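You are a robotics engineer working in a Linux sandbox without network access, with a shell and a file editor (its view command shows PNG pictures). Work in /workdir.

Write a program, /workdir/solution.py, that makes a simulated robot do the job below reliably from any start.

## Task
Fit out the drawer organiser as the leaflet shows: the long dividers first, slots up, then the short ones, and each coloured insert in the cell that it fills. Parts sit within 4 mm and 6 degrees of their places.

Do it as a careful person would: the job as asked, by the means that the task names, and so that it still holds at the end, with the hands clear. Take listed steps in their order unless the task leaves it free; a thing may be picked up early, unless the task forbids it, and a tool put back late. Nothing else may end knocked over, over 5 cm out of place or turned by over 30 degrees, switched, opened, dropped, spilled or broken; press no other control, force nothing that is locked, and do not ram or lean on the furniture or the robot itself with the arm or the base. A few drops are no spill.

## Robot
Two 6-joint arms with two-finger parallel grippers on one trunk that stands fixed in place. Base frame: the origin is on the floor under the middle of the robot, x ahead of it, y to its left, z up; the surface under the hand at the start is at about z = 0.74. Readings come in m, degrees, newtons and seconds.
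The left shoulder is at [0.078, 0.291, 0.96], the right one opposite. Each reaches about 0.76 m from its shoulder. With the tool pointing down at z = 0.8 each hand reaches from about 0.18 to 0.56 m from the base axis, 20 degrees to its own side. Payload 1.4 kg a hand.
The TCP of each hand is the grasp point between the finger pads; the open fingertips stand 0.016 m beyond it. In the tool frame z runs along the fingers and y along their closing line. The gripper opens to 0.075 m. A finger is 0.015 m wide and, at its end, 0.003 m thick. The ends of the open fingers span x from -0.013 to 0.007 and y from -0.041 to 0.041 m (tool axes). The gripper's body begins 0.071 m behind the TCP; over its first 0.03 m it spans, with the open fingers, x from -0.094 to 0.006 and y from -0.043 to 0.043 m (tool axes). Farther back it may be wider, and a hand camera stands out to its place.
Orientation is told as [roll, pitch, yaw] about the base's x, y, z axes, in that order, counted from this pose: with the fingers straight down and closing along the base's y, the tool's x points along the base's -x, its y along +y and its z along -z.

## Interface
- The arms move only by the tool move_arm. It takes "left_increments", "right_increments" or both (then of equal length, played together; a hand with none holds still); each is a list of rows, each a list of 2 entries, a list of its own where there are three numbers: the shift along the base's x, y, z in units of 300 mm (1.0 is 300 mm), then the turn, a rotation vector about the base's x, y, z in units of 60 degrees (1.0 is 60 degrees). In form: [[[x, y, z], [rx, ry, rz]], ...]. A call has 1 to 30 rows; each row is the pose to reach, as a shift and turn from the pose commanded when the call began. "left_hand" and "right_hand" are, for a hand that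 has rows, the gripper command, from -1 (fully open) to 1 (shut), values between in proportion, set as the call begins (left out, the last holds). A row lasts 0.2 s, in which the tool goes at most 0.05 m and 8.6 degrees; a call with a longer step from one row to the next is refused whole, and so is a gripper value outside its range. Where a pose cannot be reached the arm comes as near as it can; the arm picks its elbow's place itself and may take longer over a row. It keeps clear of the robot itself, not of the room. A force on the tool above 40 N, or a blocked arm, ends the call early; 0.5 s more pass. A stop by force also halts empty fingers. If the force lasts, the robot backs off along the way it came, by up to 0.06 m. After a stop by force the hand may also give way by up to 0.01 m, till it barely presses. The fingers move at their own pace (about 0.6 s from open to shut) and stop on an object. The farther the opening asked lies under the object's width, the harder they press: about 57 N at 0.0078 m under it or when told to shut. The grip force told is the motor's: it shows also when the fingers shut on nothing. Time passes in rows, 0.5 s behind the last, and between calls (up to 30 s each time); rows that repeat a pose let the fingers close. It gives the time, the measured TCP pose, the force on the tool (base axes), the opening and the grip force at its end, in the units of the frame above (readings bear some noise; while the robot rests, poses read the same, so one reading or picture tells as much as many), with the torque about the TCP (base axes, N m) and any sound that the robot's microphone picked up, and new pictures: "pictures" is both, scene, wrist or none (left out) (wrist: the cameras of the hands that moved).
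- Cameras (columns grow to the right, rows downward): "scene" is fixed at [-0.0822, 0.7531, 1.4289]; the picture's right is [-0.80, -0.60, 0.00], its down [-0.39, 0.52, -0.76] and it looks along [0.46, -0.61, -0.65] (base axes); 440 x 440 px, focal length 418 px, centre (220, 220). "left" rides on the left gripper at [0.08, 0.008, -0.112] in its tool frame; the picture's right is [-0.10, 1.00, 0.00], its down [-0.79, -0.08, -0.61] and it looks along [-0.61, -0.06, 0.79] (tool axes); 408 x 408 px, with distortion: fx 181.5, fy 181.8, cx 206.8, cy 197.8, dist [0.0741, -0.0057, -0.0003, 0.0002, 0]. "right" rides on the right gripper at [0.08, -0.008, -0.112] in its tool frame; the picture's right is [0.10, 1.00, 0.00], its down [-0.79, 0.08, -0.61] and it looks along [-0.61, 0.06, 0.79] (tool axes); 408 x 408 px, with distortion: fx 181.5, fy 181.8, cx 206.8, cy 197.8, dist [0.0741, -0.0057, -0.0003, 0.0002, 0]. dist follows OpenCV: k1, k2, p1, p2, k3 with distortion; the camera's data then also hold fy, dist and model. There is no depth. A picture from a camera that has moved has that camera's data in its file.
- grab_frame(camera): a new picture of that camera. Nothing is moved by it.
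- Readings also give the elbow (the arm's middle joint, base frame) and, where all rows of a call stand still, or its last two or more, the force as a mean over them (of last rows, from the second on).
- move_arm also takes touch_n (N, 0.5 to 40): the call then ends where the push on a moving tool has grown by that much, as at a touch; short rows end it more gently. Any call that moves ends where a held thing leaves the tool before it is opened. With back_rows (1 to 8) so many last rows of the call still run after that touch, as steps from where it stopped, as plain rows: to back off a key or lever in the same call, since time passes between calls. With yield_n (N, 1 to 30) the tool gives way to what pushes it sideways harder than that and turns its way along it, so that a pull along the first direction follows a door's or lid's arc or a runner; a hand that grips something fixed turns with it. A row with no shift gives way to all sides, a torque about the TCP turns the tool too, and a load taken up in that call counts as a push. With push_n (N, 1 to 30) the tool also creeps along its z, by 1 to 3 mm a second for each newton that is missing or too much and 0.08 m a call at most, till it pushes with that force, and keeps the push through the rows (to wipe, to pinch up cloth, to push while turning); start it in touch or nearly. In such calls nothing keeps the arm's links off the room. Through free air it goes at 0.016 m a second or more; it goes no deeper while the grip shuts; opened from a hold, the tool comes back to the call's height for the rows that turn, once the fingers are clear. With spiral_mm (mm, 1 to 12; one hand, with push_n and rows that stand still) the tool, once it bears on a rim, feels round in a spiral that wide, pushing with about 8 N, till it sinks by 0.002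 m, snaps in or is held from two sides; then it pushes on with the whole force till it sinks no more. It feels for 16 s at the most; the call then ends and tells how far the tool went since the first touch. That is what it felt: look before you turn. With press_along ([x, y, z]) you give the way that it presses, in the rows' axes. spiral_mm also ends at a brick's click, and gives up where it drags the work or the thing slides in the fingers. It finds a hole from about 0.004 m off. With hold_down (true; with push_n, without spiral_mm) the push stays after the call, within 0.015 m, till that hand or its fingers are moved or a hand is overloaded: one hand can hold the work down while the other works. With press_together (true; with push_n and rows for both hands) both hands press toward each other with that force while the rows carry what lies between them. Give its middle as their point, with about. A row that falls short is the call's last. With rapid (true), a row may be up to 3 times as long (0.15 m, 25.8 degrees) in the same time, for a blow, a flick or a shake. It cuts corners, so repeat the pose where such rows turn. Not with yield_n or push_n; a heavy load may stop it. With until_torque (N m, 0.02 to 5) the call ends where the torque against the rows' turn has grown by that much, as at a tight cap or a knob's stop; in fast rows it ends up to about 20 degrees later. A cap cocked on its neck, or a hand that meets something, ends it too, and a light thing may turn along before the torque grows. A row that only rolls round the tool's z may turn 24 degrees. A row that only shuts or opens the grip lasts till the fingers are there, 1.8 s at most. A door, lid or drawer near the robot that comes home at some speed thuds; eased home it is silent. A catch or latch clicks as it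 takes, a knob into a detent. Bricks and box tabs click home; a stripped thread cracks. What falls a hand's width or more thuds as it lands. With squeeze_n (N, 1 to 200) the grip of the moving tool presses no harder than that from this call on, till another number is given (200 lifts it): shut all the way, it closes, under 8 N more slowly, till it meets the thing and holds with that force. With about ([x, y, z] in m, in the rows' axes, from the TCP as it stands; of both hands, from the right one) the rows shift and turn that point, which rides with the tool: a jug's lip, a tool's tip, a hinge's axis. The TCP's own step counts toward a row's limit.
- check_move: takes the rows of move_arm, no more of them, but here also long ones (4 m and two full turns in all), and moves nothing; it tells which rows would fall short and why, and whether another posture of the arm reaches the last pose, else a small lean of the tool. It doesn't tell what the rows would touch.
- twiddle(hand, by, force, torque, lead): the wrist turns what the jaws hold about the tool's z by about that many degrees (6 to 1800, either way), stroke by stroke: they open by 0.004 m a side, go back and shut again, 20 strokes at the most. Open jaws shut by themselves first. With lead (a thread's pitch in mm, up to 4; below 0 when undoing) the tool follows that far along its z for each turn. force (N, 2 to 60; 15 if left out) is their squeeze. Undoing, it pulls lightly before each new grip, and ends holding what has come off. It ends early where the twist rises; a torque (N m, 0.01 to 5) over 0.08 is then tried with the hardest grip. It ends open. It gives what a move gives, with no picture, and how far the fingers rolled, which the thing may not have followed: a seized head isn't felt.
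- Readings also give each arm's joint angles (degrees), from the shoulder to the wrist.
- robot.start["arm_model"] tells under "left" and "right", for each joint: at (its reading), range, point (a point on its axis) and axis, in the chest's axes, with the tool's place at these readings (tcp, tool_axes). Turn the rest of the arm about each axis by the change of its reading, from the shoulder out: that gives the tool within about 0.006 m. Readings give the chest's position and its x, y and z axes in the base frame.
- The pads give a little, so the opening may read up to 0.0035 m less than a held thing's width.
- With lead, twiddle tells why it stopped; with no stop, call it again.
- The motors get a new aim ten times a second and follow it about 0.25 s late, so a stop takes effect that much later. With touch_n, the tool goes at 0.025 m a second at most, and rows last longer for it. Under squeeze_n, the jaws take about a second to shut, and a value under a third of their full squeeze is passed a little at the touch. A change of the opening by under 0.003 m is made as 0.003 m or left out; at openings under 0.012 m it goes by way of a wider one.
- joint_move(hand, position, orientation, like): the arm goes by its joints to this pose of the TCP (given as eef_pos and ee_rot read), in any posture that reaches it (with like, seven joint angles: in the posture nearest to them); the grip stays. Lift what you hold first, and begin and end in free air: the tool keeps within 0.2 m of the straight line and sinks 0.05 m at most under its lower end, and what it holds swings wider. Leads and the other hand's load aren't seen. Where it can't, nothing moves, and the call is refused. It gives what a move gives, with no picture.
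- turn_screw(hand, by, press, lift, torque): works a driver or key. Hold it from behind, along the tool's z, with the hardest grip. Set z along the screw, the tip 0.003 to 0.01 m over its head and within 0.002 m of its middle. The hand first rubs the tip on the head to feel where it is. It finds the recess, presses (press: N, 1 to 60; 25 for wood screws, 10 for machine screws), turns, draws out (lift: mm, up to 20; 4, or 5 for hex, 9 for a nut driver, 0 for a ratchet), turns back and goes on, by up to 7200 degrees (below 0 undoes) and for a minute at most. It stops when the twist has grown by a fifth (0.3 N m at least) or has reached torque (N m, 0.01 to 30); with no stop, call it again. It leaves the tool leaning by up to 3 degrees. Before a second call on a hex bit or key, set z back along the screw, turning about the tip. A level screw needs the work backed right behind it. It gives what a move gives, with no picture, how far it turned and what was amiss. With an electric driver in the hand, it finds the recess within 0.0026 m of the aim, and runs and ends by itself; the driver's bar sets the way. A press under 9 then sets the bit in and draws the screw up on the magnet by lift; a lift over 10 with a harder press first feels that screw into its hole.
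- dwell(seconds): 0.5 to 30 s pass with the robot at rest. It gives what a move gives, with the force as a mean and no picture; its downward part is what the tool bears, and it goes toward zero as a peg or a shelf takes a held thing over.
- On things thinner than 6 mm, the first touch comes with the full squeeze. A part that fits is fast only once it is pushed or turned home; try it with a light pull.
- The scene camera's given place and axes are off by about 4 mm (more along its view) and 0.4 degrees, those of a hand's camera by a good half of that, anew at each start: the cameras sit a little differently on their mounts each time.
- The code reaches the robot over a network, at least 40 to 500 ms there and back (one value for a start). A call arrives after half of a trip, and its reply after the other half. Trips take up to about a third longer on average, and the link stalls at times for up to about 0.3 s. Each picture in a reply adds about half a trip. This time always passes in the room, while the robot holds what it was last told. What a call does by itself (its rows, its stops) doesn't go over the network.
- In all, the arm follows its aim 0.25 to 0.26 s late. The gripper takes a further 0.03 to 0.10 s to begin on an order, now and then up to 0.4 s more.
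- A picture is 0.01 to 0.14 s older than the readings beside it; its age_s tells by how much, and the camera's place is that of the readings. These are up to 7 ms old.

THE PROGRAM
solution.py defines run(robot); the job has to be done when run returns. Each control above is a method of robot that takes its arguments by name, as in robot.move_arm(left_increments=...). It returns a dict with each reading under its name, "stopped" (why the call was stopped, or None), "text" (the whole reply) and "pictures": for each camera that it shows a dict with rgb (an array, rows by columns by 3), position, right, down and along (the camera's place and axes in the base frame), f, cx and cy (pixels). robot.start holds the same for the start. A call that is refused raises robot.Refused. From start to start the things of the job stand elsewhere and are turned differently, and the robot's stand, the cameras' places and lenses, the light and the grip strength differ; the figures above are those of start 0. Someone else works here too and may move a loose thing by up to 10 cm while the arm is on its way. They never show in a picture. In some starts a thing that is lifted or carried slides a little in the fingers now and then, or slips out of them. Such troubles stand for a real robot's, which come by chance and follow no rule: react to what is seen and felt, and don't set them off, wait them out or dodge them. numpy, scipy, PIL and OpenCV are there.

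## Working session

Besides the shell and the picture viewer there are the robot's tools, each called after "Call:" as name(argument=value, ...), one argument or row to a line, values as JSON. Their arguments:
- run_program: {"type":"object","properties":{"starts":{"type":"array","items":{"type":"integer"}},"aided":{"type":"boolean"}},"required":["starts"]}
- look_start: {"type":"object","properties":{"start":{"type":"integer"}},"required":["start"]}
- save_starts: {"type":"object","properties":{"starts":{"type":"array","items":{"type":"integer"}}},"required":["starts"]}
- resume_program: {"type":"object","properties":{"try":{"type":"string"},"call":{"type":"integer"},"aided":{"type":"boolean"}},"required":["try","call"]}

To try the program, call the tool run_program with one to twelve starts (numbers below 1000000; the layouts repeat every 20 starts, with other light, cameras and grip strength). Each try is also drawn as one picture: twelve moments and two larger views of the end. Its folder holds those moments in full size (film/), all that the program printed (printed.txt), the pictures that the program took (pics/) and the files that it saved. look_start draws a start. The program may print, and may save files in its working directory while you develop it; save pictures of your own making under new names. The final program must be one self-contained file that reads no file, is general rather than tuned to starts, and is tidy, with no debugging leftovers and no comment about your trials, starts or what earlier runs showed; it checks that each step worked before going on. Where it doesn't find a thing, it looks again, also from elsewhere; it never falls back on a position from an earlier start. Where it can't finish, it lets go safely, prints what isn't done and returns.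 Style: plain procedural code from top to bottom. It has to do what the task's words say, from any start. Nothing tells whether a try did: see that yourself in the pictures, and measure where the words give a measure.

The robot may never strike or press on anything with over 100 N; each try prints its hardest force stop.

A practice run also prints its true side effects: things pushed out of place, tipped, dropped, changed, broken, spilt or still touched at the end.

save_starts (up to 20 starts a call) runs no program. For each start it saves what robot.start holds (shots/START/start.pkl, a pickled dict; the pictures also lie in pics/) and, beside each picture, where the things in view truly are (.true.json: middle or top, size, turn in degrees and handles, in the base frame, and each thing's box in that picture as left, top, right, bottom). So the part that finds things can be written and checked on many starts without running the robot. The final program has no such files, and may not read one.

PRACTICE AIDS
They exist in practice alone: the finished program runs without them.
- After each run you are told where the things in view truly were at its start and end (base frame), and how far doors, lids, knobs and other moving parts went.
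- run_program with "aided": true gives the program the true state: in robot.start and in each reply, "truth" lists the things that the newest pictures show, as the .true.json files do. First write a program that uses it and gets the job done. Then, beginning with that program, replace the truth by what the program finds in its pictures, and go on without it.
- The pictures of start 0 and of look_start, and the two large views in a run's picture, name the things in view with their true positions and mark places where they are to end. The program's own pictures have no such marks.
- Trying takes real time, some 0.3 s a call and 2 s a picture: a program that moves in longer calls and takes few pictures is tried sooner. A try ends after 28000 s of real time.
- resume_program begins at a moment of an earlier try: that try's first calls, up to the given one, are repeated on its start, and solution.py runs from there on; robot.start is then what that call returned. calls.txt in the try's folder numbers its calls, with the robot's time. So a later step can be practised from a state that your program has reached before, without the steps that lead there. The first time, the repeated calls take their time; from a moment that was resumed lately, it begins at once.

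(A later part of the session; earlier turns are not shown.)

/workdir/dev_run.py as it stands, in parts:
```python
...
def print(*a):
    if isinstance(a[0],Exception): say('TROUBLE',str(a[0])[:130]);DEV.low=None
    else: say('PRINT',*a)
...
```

View /workdir/v/a.png

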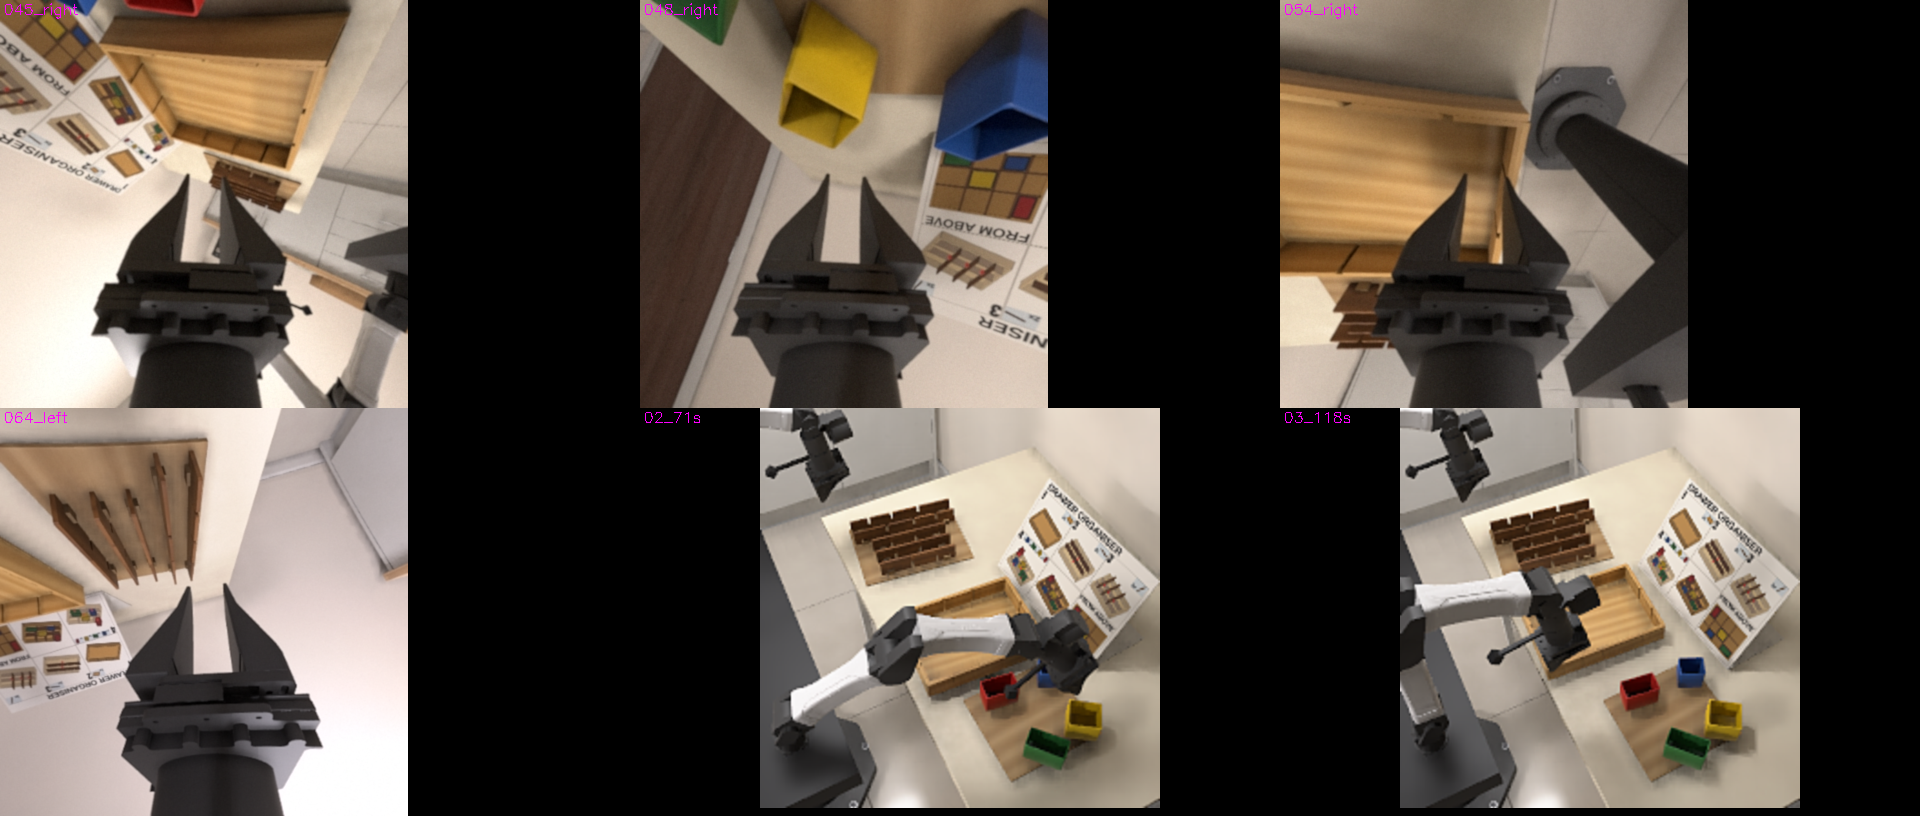

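```bash
cd /workdir && cat > meas.py <<'EOF'
"""usage: meas.py FILE ; each line: start, then x y z yaw (mm, deg) for case, 2 long, 3 short, red, yellow, green, blue"""
import sys,numpy as np
G={'red':(-129,66),'yellow':(13.5,-18.5),'green':(107,-84.5),'blue':(-64.5,-84.5)}
for line in open(sys.argv[1]):
    v=line.replace(';',' ').split()
    if not v: continue
    s=v[0];v=np.array(v[1:],float).reshape(10,4);c=v[0];a=np.radians(c[3])
    loc=(v[1:,:2]-c[:2])@np.array([[np.cos(a),-np.sin(a)],[np.sin(a),np.cos(a)]]);yaw=v[1:,3]-c[3];z=v[1:,2]
    o=np.r_[np.argsort(loc[:2,1]),2+np.argsort(loc[2:5,0]),5,6,7,8];loc,yaw,z=loc[o],yaw[o],z[o]
    goal=np.array([(0,-56),(0,19),(-100,0),(-29,0),(56,0),*G.values()])
    d=np.linalg.norm(np.c_[loc-goal,z-np.r_[[773]*5,[782]*4]],axis=1)
    per=np.r_[[360]*5,[180]*4];dy=np.abs((yaw-np.r_[0,0,90,90,90,0,0,0,0]+per/2)%per-per/2)
    print(s,'worst %.1f mm, %.0f deg'%(d.max(),dy.max()),'OK' if d.max()<4 and dy.max()<6 else 'FAIL')
EOF
cat > end033.txt <<'EOF'
100 383 53 769 -89;402 53 773 -89;327 52 773 -89;384 -3 773 1;383 82 773 1;381 153 773 1;446 182 782 -89;367 40 782 -89;302 -54 782 -89;298 117 782 91
101 465 -138 769 -94;409 -134 773 -94;485 -139 773 -94;472 -39 773 -4;467 -109 773 -4;461 -194 773 -4;541 -15 782 -93;446 -152 782 -94;375 -238 782 86;385 -69 782 -94
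102 565 -166 769 1;564 -147 773 1;566 -222 773 1;621 -165 773 91;465 -168 773 91;536 -166 773 91;435 -103 782 -180;579 -183 782 -178;672 -248 782 0;500 -251 782 1
103 414 -24 769 -92;358 -22 773 -92;433 -24 773 -92;417 76 773 -2;415 5 773 -2;413 -80 773 -2;484 103 782 -93;396 -38 782 88;328 -128 782 88;333 42 782 88
104 402 73 769 -5;403 92 773 -5;397 17 773 -5;457 68 773 85;373 75 773 85;303 81 773 85;278 149 782 175;412 54 782 176;501 -21 782 176;331 -5 782 174
105 425 -39 769 83;406 -36 773 83;480 -46 773 83;421 -67 773 173;432 17 773 173;412 -138 773 173;344 -160 782 83;445 -28 782 -97;522 56 782 83;500 -113 782 84
106 518 40 769 -173;520 20 773 -173;511 95 773 -173;546 43 773 -83;617 51 773 -83;462 33 773 -83;652 -13 782 -173;501 57 782 7;400 111 782 6;572 131 782 -174
107 452 -77 769 -180;452 -97 773 -180;451 -22 773 -179;480 -77 773 -90;551 -77 773 -90;395 -78 773 -90;581 -142 782 -180;437 -58 782 0;345 5 782 1;515 9 782 -180
108 524 -89 769 -95;468 -84 773 -95;543 -90 773 -95;533 11 773 -5;527 -60 773 -5;519 -145 773 -5;600 33 782 -96;505 -101 782 -96;431 -189 782 85;445 -16 782 84
109 395 9 769 11;392 27 773 11;406 -46 773 11;451 20 773 101;367 3 773 101;297 -10 773 101;257 48 782 11;411 -7 782 -168;516 -54 782 12;350 -87 782 -169
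110 529 -109 769 -4;530 -90 773 -4;525 -165 773 -4;585 -113 773 86;429 -102 773 86;500 -107 773 86;406 -34 782 -4;541 -129 782 176;631 -199 782 -4;459 -189 782 -4
111 404 -96 769 -178;405 -116 773 -178;402 -41 773 -178;349 -99 773 -88;434 -95 773 -88;504 -93 773 -88;535 -157 782 -179;391 -79 782 -178;294 -18 782 2;465 -10 782 -179
EOF
python3 meas.py end033.txt; cp solution.py final_v1.py
```

```text
100 worst 2.4 mm, 0 deg OK
101 worst 2.0 mm, 1 deg OK
102 worst 2.1 mm, 1 deg OK
103 worst 2.2 mm, 1 deg OK
104 worst 1.9 mm, 1 deg OK
105 worst 1.1 mm, 1 deg OK
106 worst 3.8 mm, 1 deg OK
107 worst 2.5 mm, 1 deg OK
108 worst 1.5 mm, 1 deg OK
109 worst 2.3 mm, 1 deg OK
110 worst 2.1 mm, 0 deg OK
111 worst 2.7 mm, 1 deg OK
```

Call:
run_program(
  starts=[112,113,114,115,116,117,118,119,122,127,130,126],
)

```text
start 112: the program ran to its end; ended at 760 s after 468 calls; force stops 0; side effects: none; picture: runs/034_start112/film.png
truly, at the start (base frame, m): bamboo case middle [0.504, -0.036, 0.769], turned -93.0 degrees; long divider middle [0.481, 0.384, 0.774], turned -1.0 degrees; long divider middle [0.48, 0.336, 0.774], turned 179.0 degrees; short divider middle [0.479, 0.288, 0.774], turned -1.0 degrees; short divider middle [0.478, 0.24, 0.774], turned -1.0 degrees; short divider middle [0.477, 0.192, 0.774], turned 179.0 degrees; red insert middle [0.403, -0.299, 0.783], turned -136.0 degrees; yellow insert middle [0.473, -0.479, 0.783], turned 3.0 degrees; green insert middle [0.338, -0.402, 0.783], turned 10.0 degrees; blue insert middle [0.585, -0.397, 0.78], turned -94.0 degrees; divider board middle [0.479, 0.288, 0.752], turned -91.0 degrees; bin board middle [0.442, -0.385, 0.744], turned -87.0 degrees
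truly, at the end (base frame, m): bamboo case middle [0.504, -0.037, 0.769], turned -94.0 degrees; long divider middle [0.448, -0.034, 0.773], turned -94.0 degrees; long divider middle [0.523, -0.039, 0.773], turned -94.0 degrees; short divider middle [0.51, 0.062, 0.773], turned -4.0 degrees; short divider middle [0.505, -0.009, 0.773], turned -4.0 degrees; short divider middle [0.5, -0.093, 0.773], turned -4.0 degrees; red insert middle [0.577, 0.087, 0.782], turned -94.0 degrees; yellow insert middle [0.484, -0.049, 0.782], turned 87.0 degrees; green insert middle [0.413, -0.139, 0.782], turned 86.0 degrees; blue insert middle [0.424, 0.032, 0.782], turned 86.0 degrees; divider board middle [0.479, 0.288, 0.752], turned -91.0 degrees; bin board middle [0.442, -0.385, 0.744], turned -87.0 degrees

start 113: the program ran to its end; ended at 894 s after 772 calls; force stops 0; side effects: none; picture: runs/034_start113/film.png
truly, at the start (base frame, m): bamboo case middle [0.478, -0.021, 0.769], turned -87.0 degrees; long divider middle [0.419, 0.41, 0.774], turned -2.0 degrees; long divider middle [0.418, 0.362, 0.774], turned 178.0 degrees; short divider middle [0.416, 0.314, 0.774], turned -2.0 degrees; short divider middle [0.415, 0.266, 0.774], turned -2.0 degrees; short divider middle [0.413, 0.218, 0.774], turned 178.0 degrees; red insert middle [0.296, -0.269, 0.781], turned 19.0 degrees; yellow insert middle [0.477, -0.391, 0.783], turned -58.0 degrees; green insert middle [0.342, -0.448, 0.783], turned 100.0 degrees; blue insert middle [0.453, -0.255, 0.783], turned 100.0 degrees; bin board middle [0.428, -0.351, 0.744], turned -94.0 degrees; divider board middle [0.416, 0.314, 0.752], turned -92.0 degrees
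truly, at the end (base frame, m): bamboo case middle [0.478, -0.021, 0.769], turned -87.0 degrees; long divider middle [0.422, -0.024, 0.773], turned -87.0 degrees; long divider middle [0.497, -0.02, 0.773], turned -87.0 degrees; short divider middle [0.473, 0.079, 0.773], turned 3.0 degrees; short divider middle [0.477, 0.008, 0.773], turned 3.0 degrees; short divider middle [0.481, -0.077, 0.773], turned 3.0 degrees; red insert middle [0.536, 0.11, 0.782], turned 93.0 degrees; yellow insert middle [0.46, -0.035, 0.782], turned 94.0 degrees; green insert middle [0.399, -0.132, 0.782], turned -88.0 degrees; blue insert middle [0.391, 0.038, 0.782], turned -87.0 degrees; divider board middle [0.416, 0.314, 0.752], turned -92.0 degrees; bin board middle [0.428, -0.351, 0.744], turned -94.0 degrees
the left arm was stopped: out of reach
the left arm was stopped: out of reach
the left arm was stopped: out of reach
the left arm was stopped: out of reach
the left arm was stopped: out of reach
the left arm was stopped: out of reach
the left arm was stopped: out of reach
the left arm was stopped: out of reach
the left arm was stopped: out of reach
the left arm was stopped: out of reach
the left arm was stopped: out of reach
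the left arm was stopped: out of reach
the left arm was stopped: out of reach
the left arm was stopped: out of reach
the left arm was stopped: out of reach
the left arm was stopped: out of reach
the left arm was stopped: out of reach
the left arm was stopped: out of reach
the left arm was stopped: out of reach
the left arm was stopped: out of reach
the left arm was stopped: out of reach
the left arm was stopped: out of reach
the left arm was stopped: out of reach
the left arm was stopped: out of reach
the left arm was stopped: out of reach
the left arm was stopped: out of reach

start 114: the program ran to its end; ended at 1094 s after 611 calls; force stops 0; side effects: none; picture: runs/034_start114/film.png
truly, at the start (base frame, m): bamboo case middle [0.534, 0.069, 0.769], turned -92.0 degrees; long divider middle [0.482, 0.508, 0.774], turned 0.0 degrees; long divider middle [0.482, 0.46, 0.774], turned 180.0 degrees; short divider middle [0.481, 0.412, 0.774], turned 0.0 degrees; short divider middle [0.481, 0.364, 0.774], turned 0.0 degrees; short divider middle [0.481, 0.316, 0.774], turned 180.0 degrees; red insert middle [0.401, -0.168, 0.783], turned 22.0 degrees; yellow insert middle [0.578, -0.376, 0.782], turned -119.0 degrees; green insert middle [0.651, -0.163, 0.781], turned -162.0 degrees; blue insert middle [0.494, -0.158, 0.783], turned 174.0 degrees; divider board middle [0.481, 0.412, 0.752], turned -90.0 degrees; bin board middle [0.503, -0.242, 0.744], turned -96.0 degrees
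truly, at the end (base frame, m): bamboo case middle [0.536, 0.071, 0.769], turned -92.0 degrees; long divider middle [0.555, 0.07, 0.773], turned -92.0 degrees; long divider middle [0.48, 0.073, 0.773], turned -92.0 degrees; short divider middle [0.54, 0.171, 0.773], turned -2.0 degrees; short divider middle [0.534, 0.015, 0.773], turned -2.0 degrees; short divider middle [0.537, 0.1, 0.773], turned -2.0 degrees; red insert middle [0.607, 0.198, 0.782], turned 88.0 degrees; yellow insert middle [0.516, 0.06, 0.782], turned -92.0 degrees; green insert middle [0.447, -0.033, 0.782], turned -93.0 degrees; blue insert middle [0.455, 0.138, 0.782], turned -92.0 degrees; bin board middle [0.503, -0.242, 0.744], turned -96.0 degrees; divider board middle [0.481, 0.414, 0.752], turned -91.0 degrees
the short part does not go in

start 115: the program ran to its end; ended at 642 s after 416 calls; force stops 0; side effects: none; picture: runs/034_start115/film.png
truly, at the start (base frame, m): bamboo case middle [0.507, -0.033, 0.769], turned -82.0 degrees; long divider middle [0.532, 0.398, 0.774], turned 1.0 degrees; long divider middle [0.533, 0.35, 0.774], turned -179.0 degrees; short divider middle [0.534, 0.302, 0.774], turned 1.0 degrees; short divider middle [0.535, 0.254, 0.774], turned 1.0 degrees; short divider middle [0.536, 0.206, 0.774], turned -179.0 degrees; red insert middle [0.392, -0.291, 0.783], turned -126.0 degrees; yellow insert middle [0.621, -0.46, 0.781], turned -99.0 degrees; green insert middle [0.403, -0.44, 0.783], turned 7.0 degrees; blue insert middle [0.557, -0.285, 0.783], turned -30.0 degrees; bin board middle [0.499, -0.371, 0.744], turned -102.0 degrees; divider board middle [0.534, 0.302, 0.752], turned -89.0 degrees
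truly, at the end (base frame, m): bamboo case middle [0.506, -0.033, 0.769], turned -82.0 degrees; long divider middle [0.526, -0.03, 0.773], turned -82.0 degrees; long divider middle [0.451, -0.041, 0.773], turned -82.0 degrees; short divider middle [0.493, 0.066, 0.773], turned 8.0 degrees; short divider middle [0.503, -0.005, 0.773], turned 8.0 degrees; short divider middle [0.515, -0.089, 0.773], turned 8.0 degrees; red insert middle [0.554, 0.102, 0.782], turned -82.0 degrees; yellow insert middle [0.491, -0.05, 0.782], turned -82.0 degrees; green insert middle [0.44, -0.152, 0.782], turned 98.0 degrees; blue insert middle [0.414, 0.019, 0.782], turned 98.0 degrees; bin board middle [0.499, -0.371, 0.744], turned -102.0 degrees; divider board middle [0.534, 0.301, 0.752], turned -89.0 degrees

start 116: the program ran to its end; ended at 706 s after 467 calls; force stops 0; side effects: none; picture: runs/034_start116/film.png
truly, at the start (base frame, m): bamboo case middle [0.451, -0.124, 0.769], turned -88.0 degrees; long divider middle [0.455, 0.302, 0.774], turned -2.0 degrees; long divider middle [0.454, 0.254, 0.774], turned 178.0 degrees; short divider middle [0.453, 0.206, 0.774], turned -2.0 degrees; short divider middle [0.451, 0.158, 0.774], turned -2.0 degrees; short divider middle [0.45, 0.11, 0.774], turned 178.0 degrees; red insert middle [0.467, -0.395, 0.783], turned -41.0 degrees; yellow insert middle [0.557, -0.565, 0.783], turned 138.0 degrees; green insert middle [0.442, -0.518, 0.783], turned -125.0 degrees; blue insert middle [0.589, -0.37, 0.783], turned 25.0 degrees; divider board middle [0.453, 0.206, 0.752], turned -92.0 degrees; bin board middle [0.469, -0.45, 0.744], turned -100.0 degrees
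truly, at the end (base frame, m): bamboo case middle [0.451, -0.124, 0.769], turned -88.0 degrees; long divider middle [0.47, -0.124, 0.773], turned -88.0 degrees; long divider middle [0.395, -0.126, 0.773], turned -88.0 degrees; short divider middle [0.448, -0.025, 0.773], turned 2.0 degrees; short divider middle [0.45, -0.096, 0.773], turned 2.0 degrees; short divider middle [0.452, -0.181, 0.773], turned 2.0 degrees; red insert middle [0.513, 0.006, 0.782], turned -88.0 degrees; yellow insert middle [0.433, -0.138, 0.782], turned -88.0 degrees; green insert middle [0.371, -0.233, 0.782], turned 92.0 degrees; blue insert middle [0.364, -0.063, 0.782], turned 93.0 degrees; divider board middle [0.453, 0.206, 0.752], turned -92.0 degrees; bin board middle [0.469, -0.45, 0.744], turned -100.0 degrees

start 117: the program ran to its end; ended at 779 s after 438 calls; force stops 0; side effects: none; picture: runs/034_start117/film.png
truly, at the start (base frame, m): bamboo case middle [0.574, 0.077, 0.769], turned -91.0 degrees; long divider middle [0.504, 0.502, 0.774], turned 2.0 degrees; long divider middle [0.506, 0.454, 0.774], turned -178.0 degrees; short divider middle [0.508, 0.406, 0.774], turned 2.0 degrees; short divider middle [0.511, 0.358, 0.774], turned 2.0 degrees; short divider middle [0.513, 0.31, 0.774], turned -178.0 degrees; red insert middle [0.409, -0.159, 0.783], turned 113.0 degrees; yellow insert middle [0.632, -0.328, 0.783], turned -160.0 degrees; green insert middle [0.611, -0.174, 0.783], turned -157.0 degrees; blue insert middle [0.541, -0.335, 0.783], turned 100.0 degrees; bin board middle [0.503, -0.245, 0.744], turned -80.0 degrees; divider board middle [0.508, 0.406, 0.752], turned -88.0 degrees
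truly, at the end (base frame, m): bamboo case middle [0.576, 0.077, 0.769], turned -90.0 degrees; long divider middle [0.595, 0.077, 0.773], turned -90.0 degrees; long divider middle [0.52, 0.077, 0.773], turned -90.0 degrees; short divider middle [0.576, 0.177, 0.773], turned 0.0 degrees; short divider middle [0.576, 0.106, 0.773], turned 0.0 degrees; short divider middle [0.576, 0.021, 0.773], turned 0.0 degrees; red insert middle [0.643, 0.207, 0.782], turned 90.0 degrees; yellow insert middle [0.559, 0.062, 0.782], turned -90.0 degrees; green insert middle [0.491, -0.031, 0.782], turned -90.0 degrees; blue insert middle [0.493, 0.141, 0.782], turned -90.0 degrees; bin board middle [0.503, -0.245, 0.744], turned -80.0 degrees; divider board middle [0.509, 0.406, 0.752], turned -88.0 degrees

start 118: the program ran to its end; ended at 813 s after 497 calls; force stops 0; side effects: none; picture: runs/034_start118/film.png
truly, at the start (base frame, m): bamboo case middle [0.426, 0.031, 0.769], turned -90.0 degrees; long divider middle [0.428, 0.456, 0.774], turned -3.0 degrees; long divider middle [0.425, 0.408, 0.774], turned 177.0 degrees; short divider middle [0.422, 0.36, 0.774], turned -3.0 degrees; short divider middle [0.419, 0.312, 0.774], turned -3.0 degrees; short divider middle [0.416, 0.264, 0.774], turned 177.0 degrees; red insert middle [0.321, -0.243, 0.783], turned -93.0 degrees; yellow insert middle [0.474, -0.349, 0.783], turned -111.0 degrees; green insert middle [0.296, -0.431, 0.781], turned -107.0 degrees; blue insert middle [0.485, -0.222, 0.783], turned -31.0 degrees; divider board middle [0.422, 0.36, 0.752], turned -93.0 degrees; bin board middle [0.377, -0.306, 0.744], turned -93.0 degrees; leaflet middle [0.687, -0.011, 0.873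], turned -82.0 degrees
truly, at the end (base frame, m): bamboo case middle [0.422, 0.033, 0.769], turned -89.0 degrees; long divider middle [0.366, 0.032, 0.773], turned -89.0 degrees; long divider middle [0.441, 0.034, 0.773], turned -89.0 degrees; short divider middle [0.423, -0.023, 0.773], turned 1.0 degrees; short divider middle [0.421, 0.062, 0.773], turned 1.0 degrees; short divider middle [0.419, 0.133, 0.773], turned 1.0 degrees; red insert middle [0.483, 0.165, 0.782], turned -89.0 degrees; yellow insert middle [0.405, 0.019, 0.782], turned -88.0 degrees; green insert middle [0.34, -0.077, 0.782], turned 90.0 degrees; blue insert middle [0.336, 0.095, 0.782], turned 90.0 degrees; bin board middle [0.377, -0.306, 0.744], turned -93.0 degrees; divider board middle [0.422, 0.36, 0.752], turned -93.0 degrees

start 119: the program ran to its end; ended at 861 s after 546 calls; force stops 0; side effects: none; picture: runs/034_start119/film.png
truly, at the start (base frame, m): bamboo case middle [0.498, -0.037, 0.769], turned 81.0 degrees; long divider middle [0.451, 0.401, 0.774], turned 6.0 degrees; long divider middle [0.456, 0.353, 0.774], turned -174.0 degrees; short divider middle [0.461, 0.306, 0.774], turned 6.0 degrees; short divider middle [0.466, 0.258, 0.774], turned 6.0 degrees; short divider middle [0.471, 0.21, 0.774], turned -174.0 degrees; red insert middle [0.454, -0.288, 0.783], turned 172.0 degrees; yellow insert middle [0.565, -0.428, 0.783], turned -160.0 degrees; green insert middle [0.402, -0.489, 0.782], turned -44.0 degrees; blue insert middle [0.549, -0.313, 0.783], turned -117.0 degrees; divider board middle [0.461, 0.306, 0.752], turned -84.0 degrees; bin board middle [0.455, -0.368, 0.744], turned -94.0 degrees
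truly, at the end (base frame, m): bamboo case middle [0.495, -0.041, 0.769], turned 80.0 degrees; long divider middle [0.476, -0.038, 0.773], turned 80.0 degrees; long divider middle [0.55, -0.051, 0.773], turned 80.0 degrees; short divider middle [0.477, -0.14, 0.773], turned 170.0 degrees; short divider middle [0.49, -0.07, 0.773], turned 170.0 degrees; short divider middle [0.505, 0.014, 0.773], turned 170.0 degrees; red insert middle [0.407, -0.155, 0.782], turned -101.0 degrees; yellow insert middle [0.516, -0.031, 0.782], turned -101.0 degrees; green insert middle [0.596, 0.049, 0.782], turned 80.0 degrees; blue insert middle [0.566, -0.119, 0.782], turned -100.0 degrees; divider board middle [0.461, 0.306, 0.752], turned -84.0 degrees; bin board middle [0.455, -0.368, 0.744], turned -94.0 degrees

start 122: the program ran to its end; ended at 930 s after 521 calls; force stops 0; side effects: none; picture: runs/034_start122/film.png
truly, at the start (base frame, m): bamboo case middle [0.572, -0.169, 0.769], turned 0.0 degrees; long divider middle [0.536, 0.314, 0.774], turned 3.0 degrees; long divider middle [0.539, 0.267, 0.774], turned -177.0 degrees; short divider middle [0.541, 0.219, 0.774], turned 3.0 degrees; short divider middle [0.544, 0.171, 0.774], turned 3.0 degrees; short divider middle [0.546, 0.123, 0.774], turned -177.0 degrees; red insert middle [0.545, -0.407, 0.783], turned 73.0 degrees; yellow insert middle [0.687, -0.519, 0.783], turned 128.0 degrees; green insert middle [0.451, -0.551, 0.783], turned -21.0 degrees; blue insert middle [0.675, -0.422, 0.783], turned 12.0 degrees; divider board middle [0.541, 0.219, 0.752], turned -87.0 degrees
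truly, at the end (base frame, m): bamboo case middle [0.562, -0.164, 0.769], turned -1.0 degrees; long divider middle [0.562, -0.146, 0.773], turned -1.0 degrees; long divider middle [0.561, -0.22, 0.773], turned -1.0 degrees; short divider middle [0.618, -0.166, 0.773], turned 89.0 degrees; short divider middle [0.462, -0.162, 0.773], turned 89.0 degrees; short divider middle [0.533, -0.164, 0.773], turned 89.0 degrees; red insert middle [0.435, -0.095, 0.782], turned 179.0 degrees; yellow insert middle [0.576, -0.182, 0.782], turned 179.0 degrees; green insert middle [0.667, -0.25, 0.782], turned -1.0 degrees; blue insert middle [0.495, -0.248, 0.782], turned -2.0 degrees; divider board middle [0.541, 0.219, 0.752], turned -87.0 degrees; bin board middle [0.575, -0.498, 0.744], turned -94.0 degrees

start 127: the program ran to its end; ended at 782 s after 441 calls; force stops 0; side effects: none; picture: runs/034_start127/film.png
truly, at the start (base frame, m): bamboo case middle [0.461, -0.054, 0.769], turned -172.0 degrees; long divider middle [0.485, 0.386, 0.774], turned -4.0 degrees; long divider middle [0.481, 0.338, 0.774], turned 176.0 degrees; short divider middle [0.478, 0.29, 0.774], turned -4.0 degrees; short divider middle [0.474, 0.242, 0.774], turned -4.0 degrees; short divider middle [0.471, 0.195, 0.774], turned 176.0 degrees; red insert middle [0.454, -0.261, 0.783], turned -166.0 degrees; yellow insert middle [0.57, -0.309, 0.783], turned 25.0 degrees; green insert middle [0.333, -0.36, 0.782], turned 43.0 degrees; blue insert middle [0.428, -0.424, 0.783], turned -152.0 degrees; bin board middle [0.473, -0.361, 0.744], turned -104.0 degrees; divider board middle [0.478, 0.29, 0.752], turned -94.0 degrees
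truly, at the end (base frame, m): bamboo case middle [0.461, -0.054, 0.769], turned -172.0 degrees; long divider middle [0.464, -0.072, 0.773], turned -172.0 degrees; long divider middle [0.454, 0.002, 0.773], turned -172.0 degrees; short divider middle [0.49, -0.049, 0.773], turned -82.0 degrees; short divider middle [0.56, -0.04, 0.773], turned -82.0 degrees; short divider middle [0.406, -0.062, 0.773], turned -82.0 degrees; red insert middle [0.597, -0.102, 0.782], turned -172.0 degrees; yellow insert middle [0.444, -0.037, 0.782], turned 8.0 degrees; green insert middle [0.345, 0.014, 0.782], turned 8.0 degrees; blue insert middle [0.514, 0.04, 0.782], turned -172.0 degrees; divider board middle [0.478, 0.291, 0.752], turned -94.0 degrees; bin board middle [0.473, -0.361, 0.744], turned -104.0 degrees
the short part is not where it should be

start 130: the program ran to its end; ended at 1146 s after 641 calls; force stops 0; side effects: none; picture: runs/034_start130/film.png
truly, at the start (base frame, m): bamboo case middle [0.556, -0.174, 0.769], turned -4.0 degrees; long divider middle [0.567, 0.313, 0.774], turned -8.0 degrees; long divider middle [0.561, 0.265, 0.774], turned 172.0 degrees; short divider middle [0.554, 0.218, 0.774], turned -8.0 degrees; short divider middle [0.548, 0.17, 0.774], turned -8.0 degrees; short divider middle [0.542, 0.122, 0.774], turned 172.0 degrees; red insert middle [0.534, -0.368, 0.783], turned -98.0 degrees; yellow insert middle [0.671, -0.522, 0.783], turned 144.0 degrees; green insert middle [0.557, -0.542, 0.783], turned -49.0 degrees; blue insert middle [0.672, -0.379, 0.783], turned -25.0 degrees; divider board middle [0.554, 0.218, 0.752], turned -98.0 degrees; bin board middle [0.581, -0.445, 0.744], turned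 -89.0 degrees
truly, at the end (base frame, m): bamboo case middle [0.555, -0.166, 0.769], turned -6.0 degrees; long divider middle [0.557, -0.147, 0.773], turned -6.0 degrees; long divider middle [0.548, -0.221, 0.773], turned -6.0 degrees; short divider middle [0.61, -0.172, 0.773], turned 84.0 degrees; short divider middle [0.456, -0.155, 0.773], turned 84.0 degrees; short divider middle [0.526, -0.162, 0.773], turned 84.0 degrees; red insert middle [0.435, -0.087, 0.782], turned -7.0 degrees; yellow insert middle [0.564, -0.186, 0.782], turned 174.0 degrees; green insert middle [0.651, -0.261, 0.782], turned -6.0 degrees; blue insert middle [0.482, -0.243, 0.782], turned -6.0 degrees; divider board middle [0.554, 0.217, 0.752], turned -98.0 degrees; bin board middle [0.581, -0.445, 0.744], turned -89.0 degrees
the left arm was stopped: stopped in row 8 (left hand): the held thing left the tool; the commanded pose is now the measured one
the yellow part has moved
the yellow part has moved

start 126: the program ran to its end; ended at 810 s after 475 calls; force stops 0; side effects: none; picture: runs/034_start126/film.png
truly, at the start (base frame, m): bamboo case middle [0.52, 0.042, 0.769], turned -174.0 degrees; long divider middle [0.512, 0.431, 0.774], turned 5.0 degrees; long divider middle [0.516, 0.383, 0.774], turned -175.0 degrees; short divider middle [0.521, 0.335, 0.774], turned 5.0 degrees; short divider middle [0.525, 0.288, 0.774], turned 5.0 degrees; short divider middle [0.53, 0.24, 0.774], turned -175.0 degrees; red insert middle [0.484, -0.229, 0.783], turned -94.0 degrees; yellow insert middle [0.62, -0.363, 0.783], turned -24.0 degrees; green insert middle [0.485, -0.373, 0.783], turned -98.0 degrees; blue insert middle [0.584, -0.219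, 0.783], turned 125.0 degrees; divider board middle [0.521, 0.335, 0.752], turned -85.0 degrees; bin board middle [0.557, -0.294, 0.744], turned -76.0 degrees
truly, at the end (base frame, m): bamboo case middle [0.521, 0.041, 0.769], turned -174.0 degrees; long divider middle [0.523, 0.023, 0.773], turned -174.0 degrees; long divider middle [0.514, 0.097, 0.773], turned -174.0 degrees; short divider middle [0.549, 0.045, 0.773], turned -84.0 degrees; short divider middle [0.62, 0.053, 0.773], turned -84.0 degrees; short divider middle [0.465, 0.035, 0.773], turned -84.0 degrees; red insert middle [0.655, -0.009, 0.782], turned -174.0 degrees; yellow insert middle [0.504, 0.057, 0.782], turned 7.0 degrees; green insert middle [0.404, 0.113, 0.782], turned 6.0 degrees; blue insert middle [0.575, 0.133, 0.782], turned -174.0 degrees; divider board middle [0.521, 0.335, 0.752], turned -84.0 degrees; bin board middle [0.557, -0.294, 0.744], turned -76.0 degrees
```

```bash
cd /workdir && cat > end034.txt <<'EOF'
112 504 -37 769 -94;448 -34 773 -94;523 -39 773 -94;510 62 773 -4;505 -9 773 -4;500 -93 773 -4;577 87 782 -94;484 -49 782 87;413 -139 782 86;424 32 782 86
113 478 -21 769 -87;422 -24 773 -87;497 -20 773 -87;473 79 773 3;477 8 773 3;481 -77 773 3;536 110 782 93;460 -35 782 94;399 -132 782 -88;391 38 782 -87
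114 536 71 769 -92;555 70 773 -92;480 73 773 -92;540 171 773 -2;534 15 773 -2;537 100 773 -2;607 198 782 88;516 60 782 -92;447 -33 782 -93;455 138 782 -92
115 506 -33 769 -82;526 -30 773 -82;451 -41 773 -82;493 66 773 8;503 -5 773 8;515 -89 773 8;554 102 782 -82;491 -50 782 -82;440 -152 782 98;414 19 782 98
116 451 -124 769 -88;470 -124 773 -88;395 -126 773 -88;448 -25 773 2;450 -96 773 2;452 -181 773 2;513 6 782 -88;433 -138 782 -88;371 -233 782 92;364 -63 782 93
117 576 77 769 -90;595 77 773 -90;520 77 773 -90;576 177 773 0;576 106 773 0;576 21 773 0;643 207 782 90;559 62 782 -90;491 -31 782 -90;493 141 782 -90
118 422 33 769 -89;366 32 773 -89;441 34 773 -89;423 -23 773 1;421 62 773 1;419 133 773 1;483 165 782 -89;405 19 782 -88;340 -77 782 90;336 95 782 90
119 495 -41 769 80;476 -38 773 80;550 -51 773 80;477 -140 773 170;490 -70 773 170;505 14 773 170;407 -155 782 -101;516 -31 782 -101;596 49 782 80;566 -119 782 -100
122 562 -164 769 -1;562 -146 773 -1;561 -220 773 -1;618 -166 773 89;462 -162 773 89;533 -164 773 89;435 -95 782 179;576 -182 782 179;667 -250 782 -1;495 -248 782 -2
127 461 -54 769 -172;464 -72 773 -172;454 2 773 -172;490 -49 773 -82;560 -40 773 -82;406 -62 773 -82;597 -102 782 -172;444 -37 782 8;345 14 782 8;514 40 782 -172
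130 555 -166 769 -6;557 -147 773 -6;548 -221 773 -6;610 -172 773 84;456 -155 773 84;526 -162 773 84;435 -87 782 -7;564 -186 782 174;651 -261 782 -6;482 -243 782 -6
126 521 41 769 -174;523 23 773 -174;514 97 773 -174;549 45 773 -84;620 53 773 -84;465 35 773 -84;655 -9 782 -174;504 57 782 7;404 113 782 6;575 133 782 -174
EOF
python3 meas.py end034.txt
grep -n check_move runs/034_start113/calls.txt | awk '{print $1,$2}' | tr '\n' ' ' | cut -c1-1500; echo; tail -30 runs/034_start113/calls.txt | tr '\n' ';'
```

```text
112 worst 1.8 mm, 1 deg OK
113 worst 1.7 mm, 1 deg OK
114 worst 2.1 mm, 1 deg OK
115 worst 3.1 mm, 0 deg OK
116 worst 1.4 mm, 1 deg OK
117 worst 2.1 mm, 0 deg OK
118 worst 3.3 mm, 1 deg OK
119 worst 1.7 mm, 1 deg OK
122 worst 1.2 mm, 1 deg OK
127 worst 1.9 mm, 0 deg OK
130 worst 2.5 mm, 1 deg OK
126 worst 2.5 mm, 1 deg OK
96:96 176.4 99:99 179.5 102:102 182.1 104:104 183.6 106:106 184.7 108:108 186.0 110:110 188.4 165:165 266.4 167:167 268.3 171:171 271.0 173:173 272.7 177:177 275.7 181:181 279.0 183:183 284.1 187:187 286.4 193:193 291.9 196:196 295.3 236:236 354.6 239:239 358.1 255:255 384.5 259:259 390.1 262:262 392.9 298:298 448.3 301:301 451.6 303:303 453.5 306:306 456.1 309:309 458.4 311:311 459.7 312:312 459.8 314:314 460.9 316:316 462.0 318:318 464.1 320:320 465.4 323:323 467.5 324:324 467.6 326:326 468.7 328:328 469.8 330:330 471.9 332:332 473.2 335:335 475.1 336:336 475.2 338:338 476.3 340:340 477.5 342:342 479.6 344:344 480.9 347:347 482.8 348:348 482.9 350:350 484.0 352:352 485.1 354:354 487.2 356:356 488.5 359:359 490.4 360:360 490.5 362:362 491.6 364:364 492.7 366:366 494.8 368:368 496.1 371:371 498.1 372:372 498.1 374:374 499.2 376:376 500.3 378:378 502.4 380:380 503.7 383:383 505.6 384:384 505.8 386:386 506.9 388:388 508.0 390:390 510.1 392:392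 511.4 395:395 513.3 396:396 513.4 398:398 514.5 400:400 515.6 402:402 517.7 404:404 519.0 407:407 521.0 408:408 521.1 410:410 522.2 412:412 523.3 414:414 525.4 416:416 526.7 419:419 528.6 420:420 528.7 422:422 529.8 424:424 530.9 426:426 533.0 428:428 534.3 431:431 536.2 432:432 536.3 434:434 537.4 436:436 538.5 438:438 540.6 440:440 541.9 443:443 543.8 444:444 543.9 446:446 545.0 448:448 546.1 450:450 548.3 452:452 549.6 455:455 551.5 456:456 551.6 458:458 552.7 460:460 553.8 462:462 555.9 464:464 557.2 467:467 559.0 468:468 559.2 470:47

742 851.9 s move_arm;743 853.5 s move_arm;744 857.1 s move_arm;745 857.2 s grab_frame;746 859.5 s move_arm;747 861.3 s move_arm;748 861.4 s grab_frame;749 861.5 s grab_frame;750 863.9 s move_arm;751 865.5 s move_arm;752 865.6 s grab_frame;753 865.7 s grab_frame;754 868.1 s move_arm;755 873.1 s move_arm;756 874.3 s move_arm;757 874.4 s grab_frame;758 874.6 s grab_frame;759 877.8 s move_arm;760 877.9 s grab_frame;761 878.0 s grab_frame;762 879.8 s move_arm;763 881.0 s move_arm;764 882.9 s move_arm;765 883.0 s grab_frame;766 886.4 s move_arm;767 887.6 s move_arm;768 888.4 s joint_move;769 892.1 s move_arm;770 893.5 s move_arm;771 894.3 s joint_move;
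```

View /workdir/runs/034_start113/film.png

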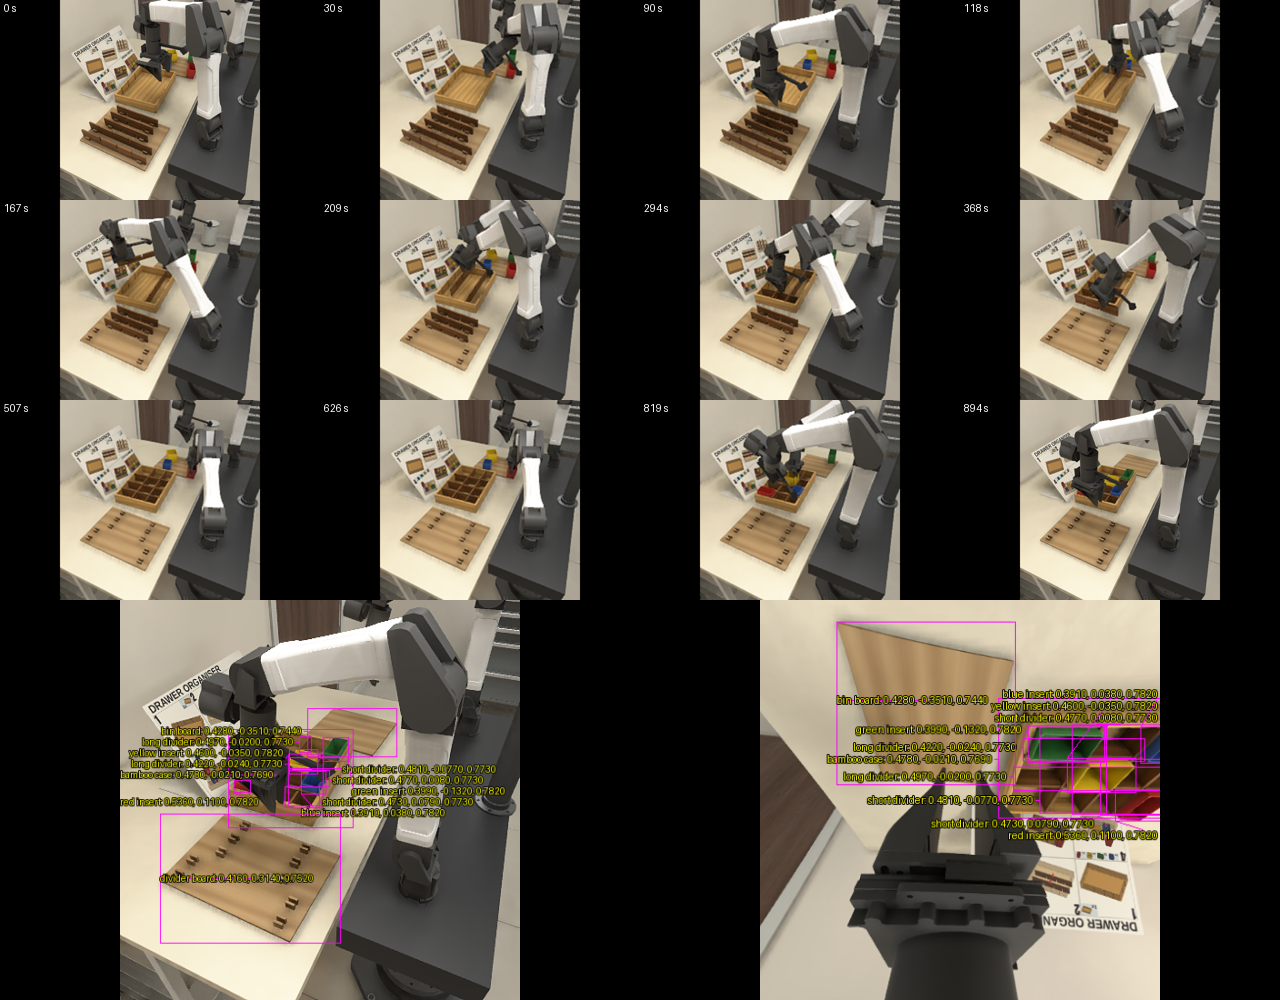

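```bash
cd /workdir && sed -n 290,326p runs/034_start113/calls.txt | tr '\n' ';'; echo; sed -n 590,625p runs/034_start113/calls.txt | tr '\n' ';'; echo; cat dev_resume.py; cat dev_common.py | head -80
```

```text
290 437.7 s grab_frame;291 437.8 s grab_frame;292 439.3 s move_arm;293 440.6 s move_arm;294 442.4 s move_arm;295 442.5 s grab_frame;296 444.6 s move_arm;297 448.1 s move_arm;298 448.3 s check_move;299 451.2 s move_arm;300 451.3 s grab_frame;301 451.6 s check_move;302 453.4 s move_arm;303 453.5 s check_move;304 455.7 s move_arm;305 455.8 s grab_frame;306 456.1 s check_move;307 457.9 s move_arm;308 458.0 s grab_frame;309 458.4 s check_move;310 459.6 s move_arm;311 459.7 s check_move;312 459.8 s check_move;313 460.8 s move_arm;314 460.9 s check_move;315 461.9 s move_arm;316 462.0 s check_move;317 464.0 s move_arm;318 464.1 s check_move;319 465.3 s move_arm;320 465.4 s check_move;321 466.6 s move_arm;322 467.4 s joint_move;323 467.5 s check_move;324 467.6 s check_move;325 468.6 s move_arm;326 468.7 s check_move;
590 636.6 s check_move;591 637.6 s move_arm;592 637.7 s check_move;593 639.7 s move_arm;594 639.8 s check_move;595 641.0 s move_arm;596 641.1 s check_move;597 642.1 s move_arm;598 642.9 s joint_move;599 643.0 s check_move;600 643.1 s check_move;601 644.1 s move_arm;602 644.2 s check_move;603 645.2 s move_arm;604 645.3 s check_move;605 647.3 s move_arm;606 647.4 s check_move;607 648.6 s move_arm;608 648.7 s check_move;609 649.7 s move_arm;610 650.5 s joint_move;611 650.6 s check_move;612 650.7 s check_move;613 651.7 s move_arm;614 651.8 s check_move;615 652.8 s move_arm;616 652.9 s check_move;617 654.9 s move_arm;618 655.0 s check_move;619 656.2 s move_arm;620 656.3 s check_move;621 657.3 s move_arm;622 658.1 s joint_move;623 658.2 s check_move;624 660.6 s move_arm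;625 660.9 s check_move;

import glob
def restore(robot,run,n):
    d=glob.glob(f'/workdir/runs/{run}*')[0];v=pickle.load(open(d+'/views/%03d.pkl'%n,'rb'));w=v['w']
    SH={'case':case_shape(),'rack':rack_shape(),'long':divider_shape('long'),'short':divider_shape('short'),**{c:insert_shape(c) for c in INSERTS}}
    for t in w.things: t.shape=SH[t.name]
    for k in range(1,n+9):
        if not os.path.exists(d+'/views/%03d.pkl'%k) or all(w.arms[h].lens is not None for h in HANDS): break
        u=pickle.load(open(d+'/views/%03d.pkl'%k,'rb'));w.arms[u['hand']].lens=u['pic']
    w.robot=Spy(robot);DEV.w=w
    return w


# ---- dev only
import pickle, builtins, time, traceback, os
LOG=open('log.txt','w')
DEV=SimpleNamespace(calls=0,pics=0,t0=time.time(),w=None,truth={},views=[],time=0)
def say(*a): builtins.print('%3d'%DEV.calls,*a,file=LOG,flush=True)
np.set_printoptions(precision=2,suppress=True,linewidth=200)
def tpose(t,z=None): return shift(*t['centre'][:2],z or t['centre'][2])@turn('z',t['yaw'])
def fmt(t): return '[%s | %s]'%(' '.join('%.1f'%(v*1e3) for v in t[:3]),' '.join('%.2f'%v for v in np.degrees(t[3:])))
def nm(t): return t if isinstance(t,str) or t is None else t.name+(str([d is t for d in DEV.w.dividers].index(True)) if t.name in('long','short') else '')
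class Spy:
    def __init__(s,r): s.r=r;s.start=r.start;s.Refused=r.Refused;s.take(r.start)
    def take(s,rep):
        DEV.time=rep.get('time_s',DEV.time)
        T={}
        for t in rep.get('truth') or []: T.setdefault(t['name'],[]).append(t)
        for k,v in T.items():
            o=DEV.truth.get(k)
            if o and len(v)==1 and 'divider' not in k.replace('divider board','') and length(np.subtract(v[0]['centre'],o[0]['centre']))>.008 and not any(t.name in k and (t.origin is not None) for t in DEV.w.inserts): say('MOVED',k,o[0]['centre'],o[0]['yaw'],v[0]['centre'],v[0]['yaw'])
        DEV.truth.update(T);DEV.new=T
    def __getattr__(s,k):
        def f(**a):
            DEV.calls+=1;rep=getattr(s.r,k)(**a);s.take(rep)
            if k=='check_move' and 'short' not in rep['text']: return rep
            if k not in('grab_frame','check_move'): DEV.reply=rep
            extra=[l for l in rep['text'].split('\n') if not l.split(':')[0].startswith(('left_','right_','time_s','chest','left joints allow','right joints allow'))]
            if k!='grab_frame' and (rep['stopped'] or len(' '.join(extra))>0) and ' '.join(extra)[:25] not in DEV.__dict__.setdefault('boring',set()):
                say('  TEXT',rep['stopped'],' '.join(extra)[:300])
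            return rep
        return f
def wrap(name,before=None,after=None):
    f=globals()[name]
    def g(*a,**k):
        if before: before(*a,**k)
        r=f(*a,**k)
        if after: after(r,*a,**k)
        return r
    globals()[name]=g
_nw=new_world
def new_world(robot):
    DEV.w=_nw(Spy(robot));return DEV.w
def freeze(w):
    import copy
    lens={h:w.arms[h].lens for h in HANDS};memo={id(w.robot):None}
    if hasattr(w,'tables'): memo[id(w.tables)]={}
    for t in w.things: memo[id(t.shape)]=None
    for h in HANDS: memo[id(lens[h])]=None
    return copy.deepcopy(w,memo)
def _snap(view,w,hand):
    DEV.pics+=1;say('snap',DEV.pics,hand,'t=%.0f'%DEV.time,'cam',view.camera[:3,3].round(3)*100)
    os.makedirs('views',exist_ok=True)
    pickle.dump(dict(w=freeze(w),hand=hand,pic=view.lens,truth=DEV.new),open('views/%03d.pkl'%DEV.pics,'wb'))
wrap('snap',after=_snap)
_learn=learn
def learn(w,view,thing,match):
    hand=view.hand;p0=sight(w,hand,thing)[0];_learn(w,view,thing,match)
    say('    learn',nm(thing),'q%.2f n%.0f s%.0f'%(match.quality,match.edges.weights.sum(),match.surprise),fmt(to_twist(invert(p0)@sight(w,hand,thing)[0])))
wrap('recognise',after=lambda r,w,v,t,*a,**k: r is False and say('    NOT SEEN',nm(t)))
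wrap('locate',after=lambda r,w,v,t,*a,**k: say('    locate',nm(t),bool(r)))
wrap('check_direction',after=lambda r,w,v,t: say('    votes',nm(t),'%.1f'%t.votes,'%.0f'%heading(pose_of(w,t))))
def report(w):
    names={'case':'bamboo case','rack':'divider board','long':'long divider','short':'short divider',**{c:c+' insert' for c in INSERTS}}
    for t in w.things:
        if not is_found(t): say('MISSING',nm(t));continue
        P=pose_of(w,t);tr=min(DEV.truth.get(names[t.name],[]),key=lambda x:length(P[:3,3]-x['centre']),default=None)
        if tr: say('  true',nm(t),(P[:3,3]-tr['centre'])*1e3,'yaw %.1f'%((heading(P)-tr['yaw']+90)%360-90),'lean %.1f/%s'%(lean(P),tr['tilt']))
    T=DEV.truth;z=[round(t['centre'][2]*1e3) for k in('long divider','short divider') for t in T.get(k,[])],[round(t['centre'][2]*1e3) for k in INSERTS for t in T.get(k+' insert',[])]
    say('RESULT','OK' if z==([773]*5,[782]*4) and not open_seats(w) else 'CHECK %s open %d'%(z,len(open_seats(w))))
    say('leaflet',DEV.truth.get('leaflet'),DEV.truth.get('bin board'))
    for h in HANDS: say(h,w.mean[w.arms[h].slot][:21]*np.r_[[1]*6,[1e3]*3,1,1,[1e3]*3,[57.3]*3,[1]*4])
    say('real time %.0f cpu %.0f'%(time.time()-DEV.t0,time.process_time()))
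```

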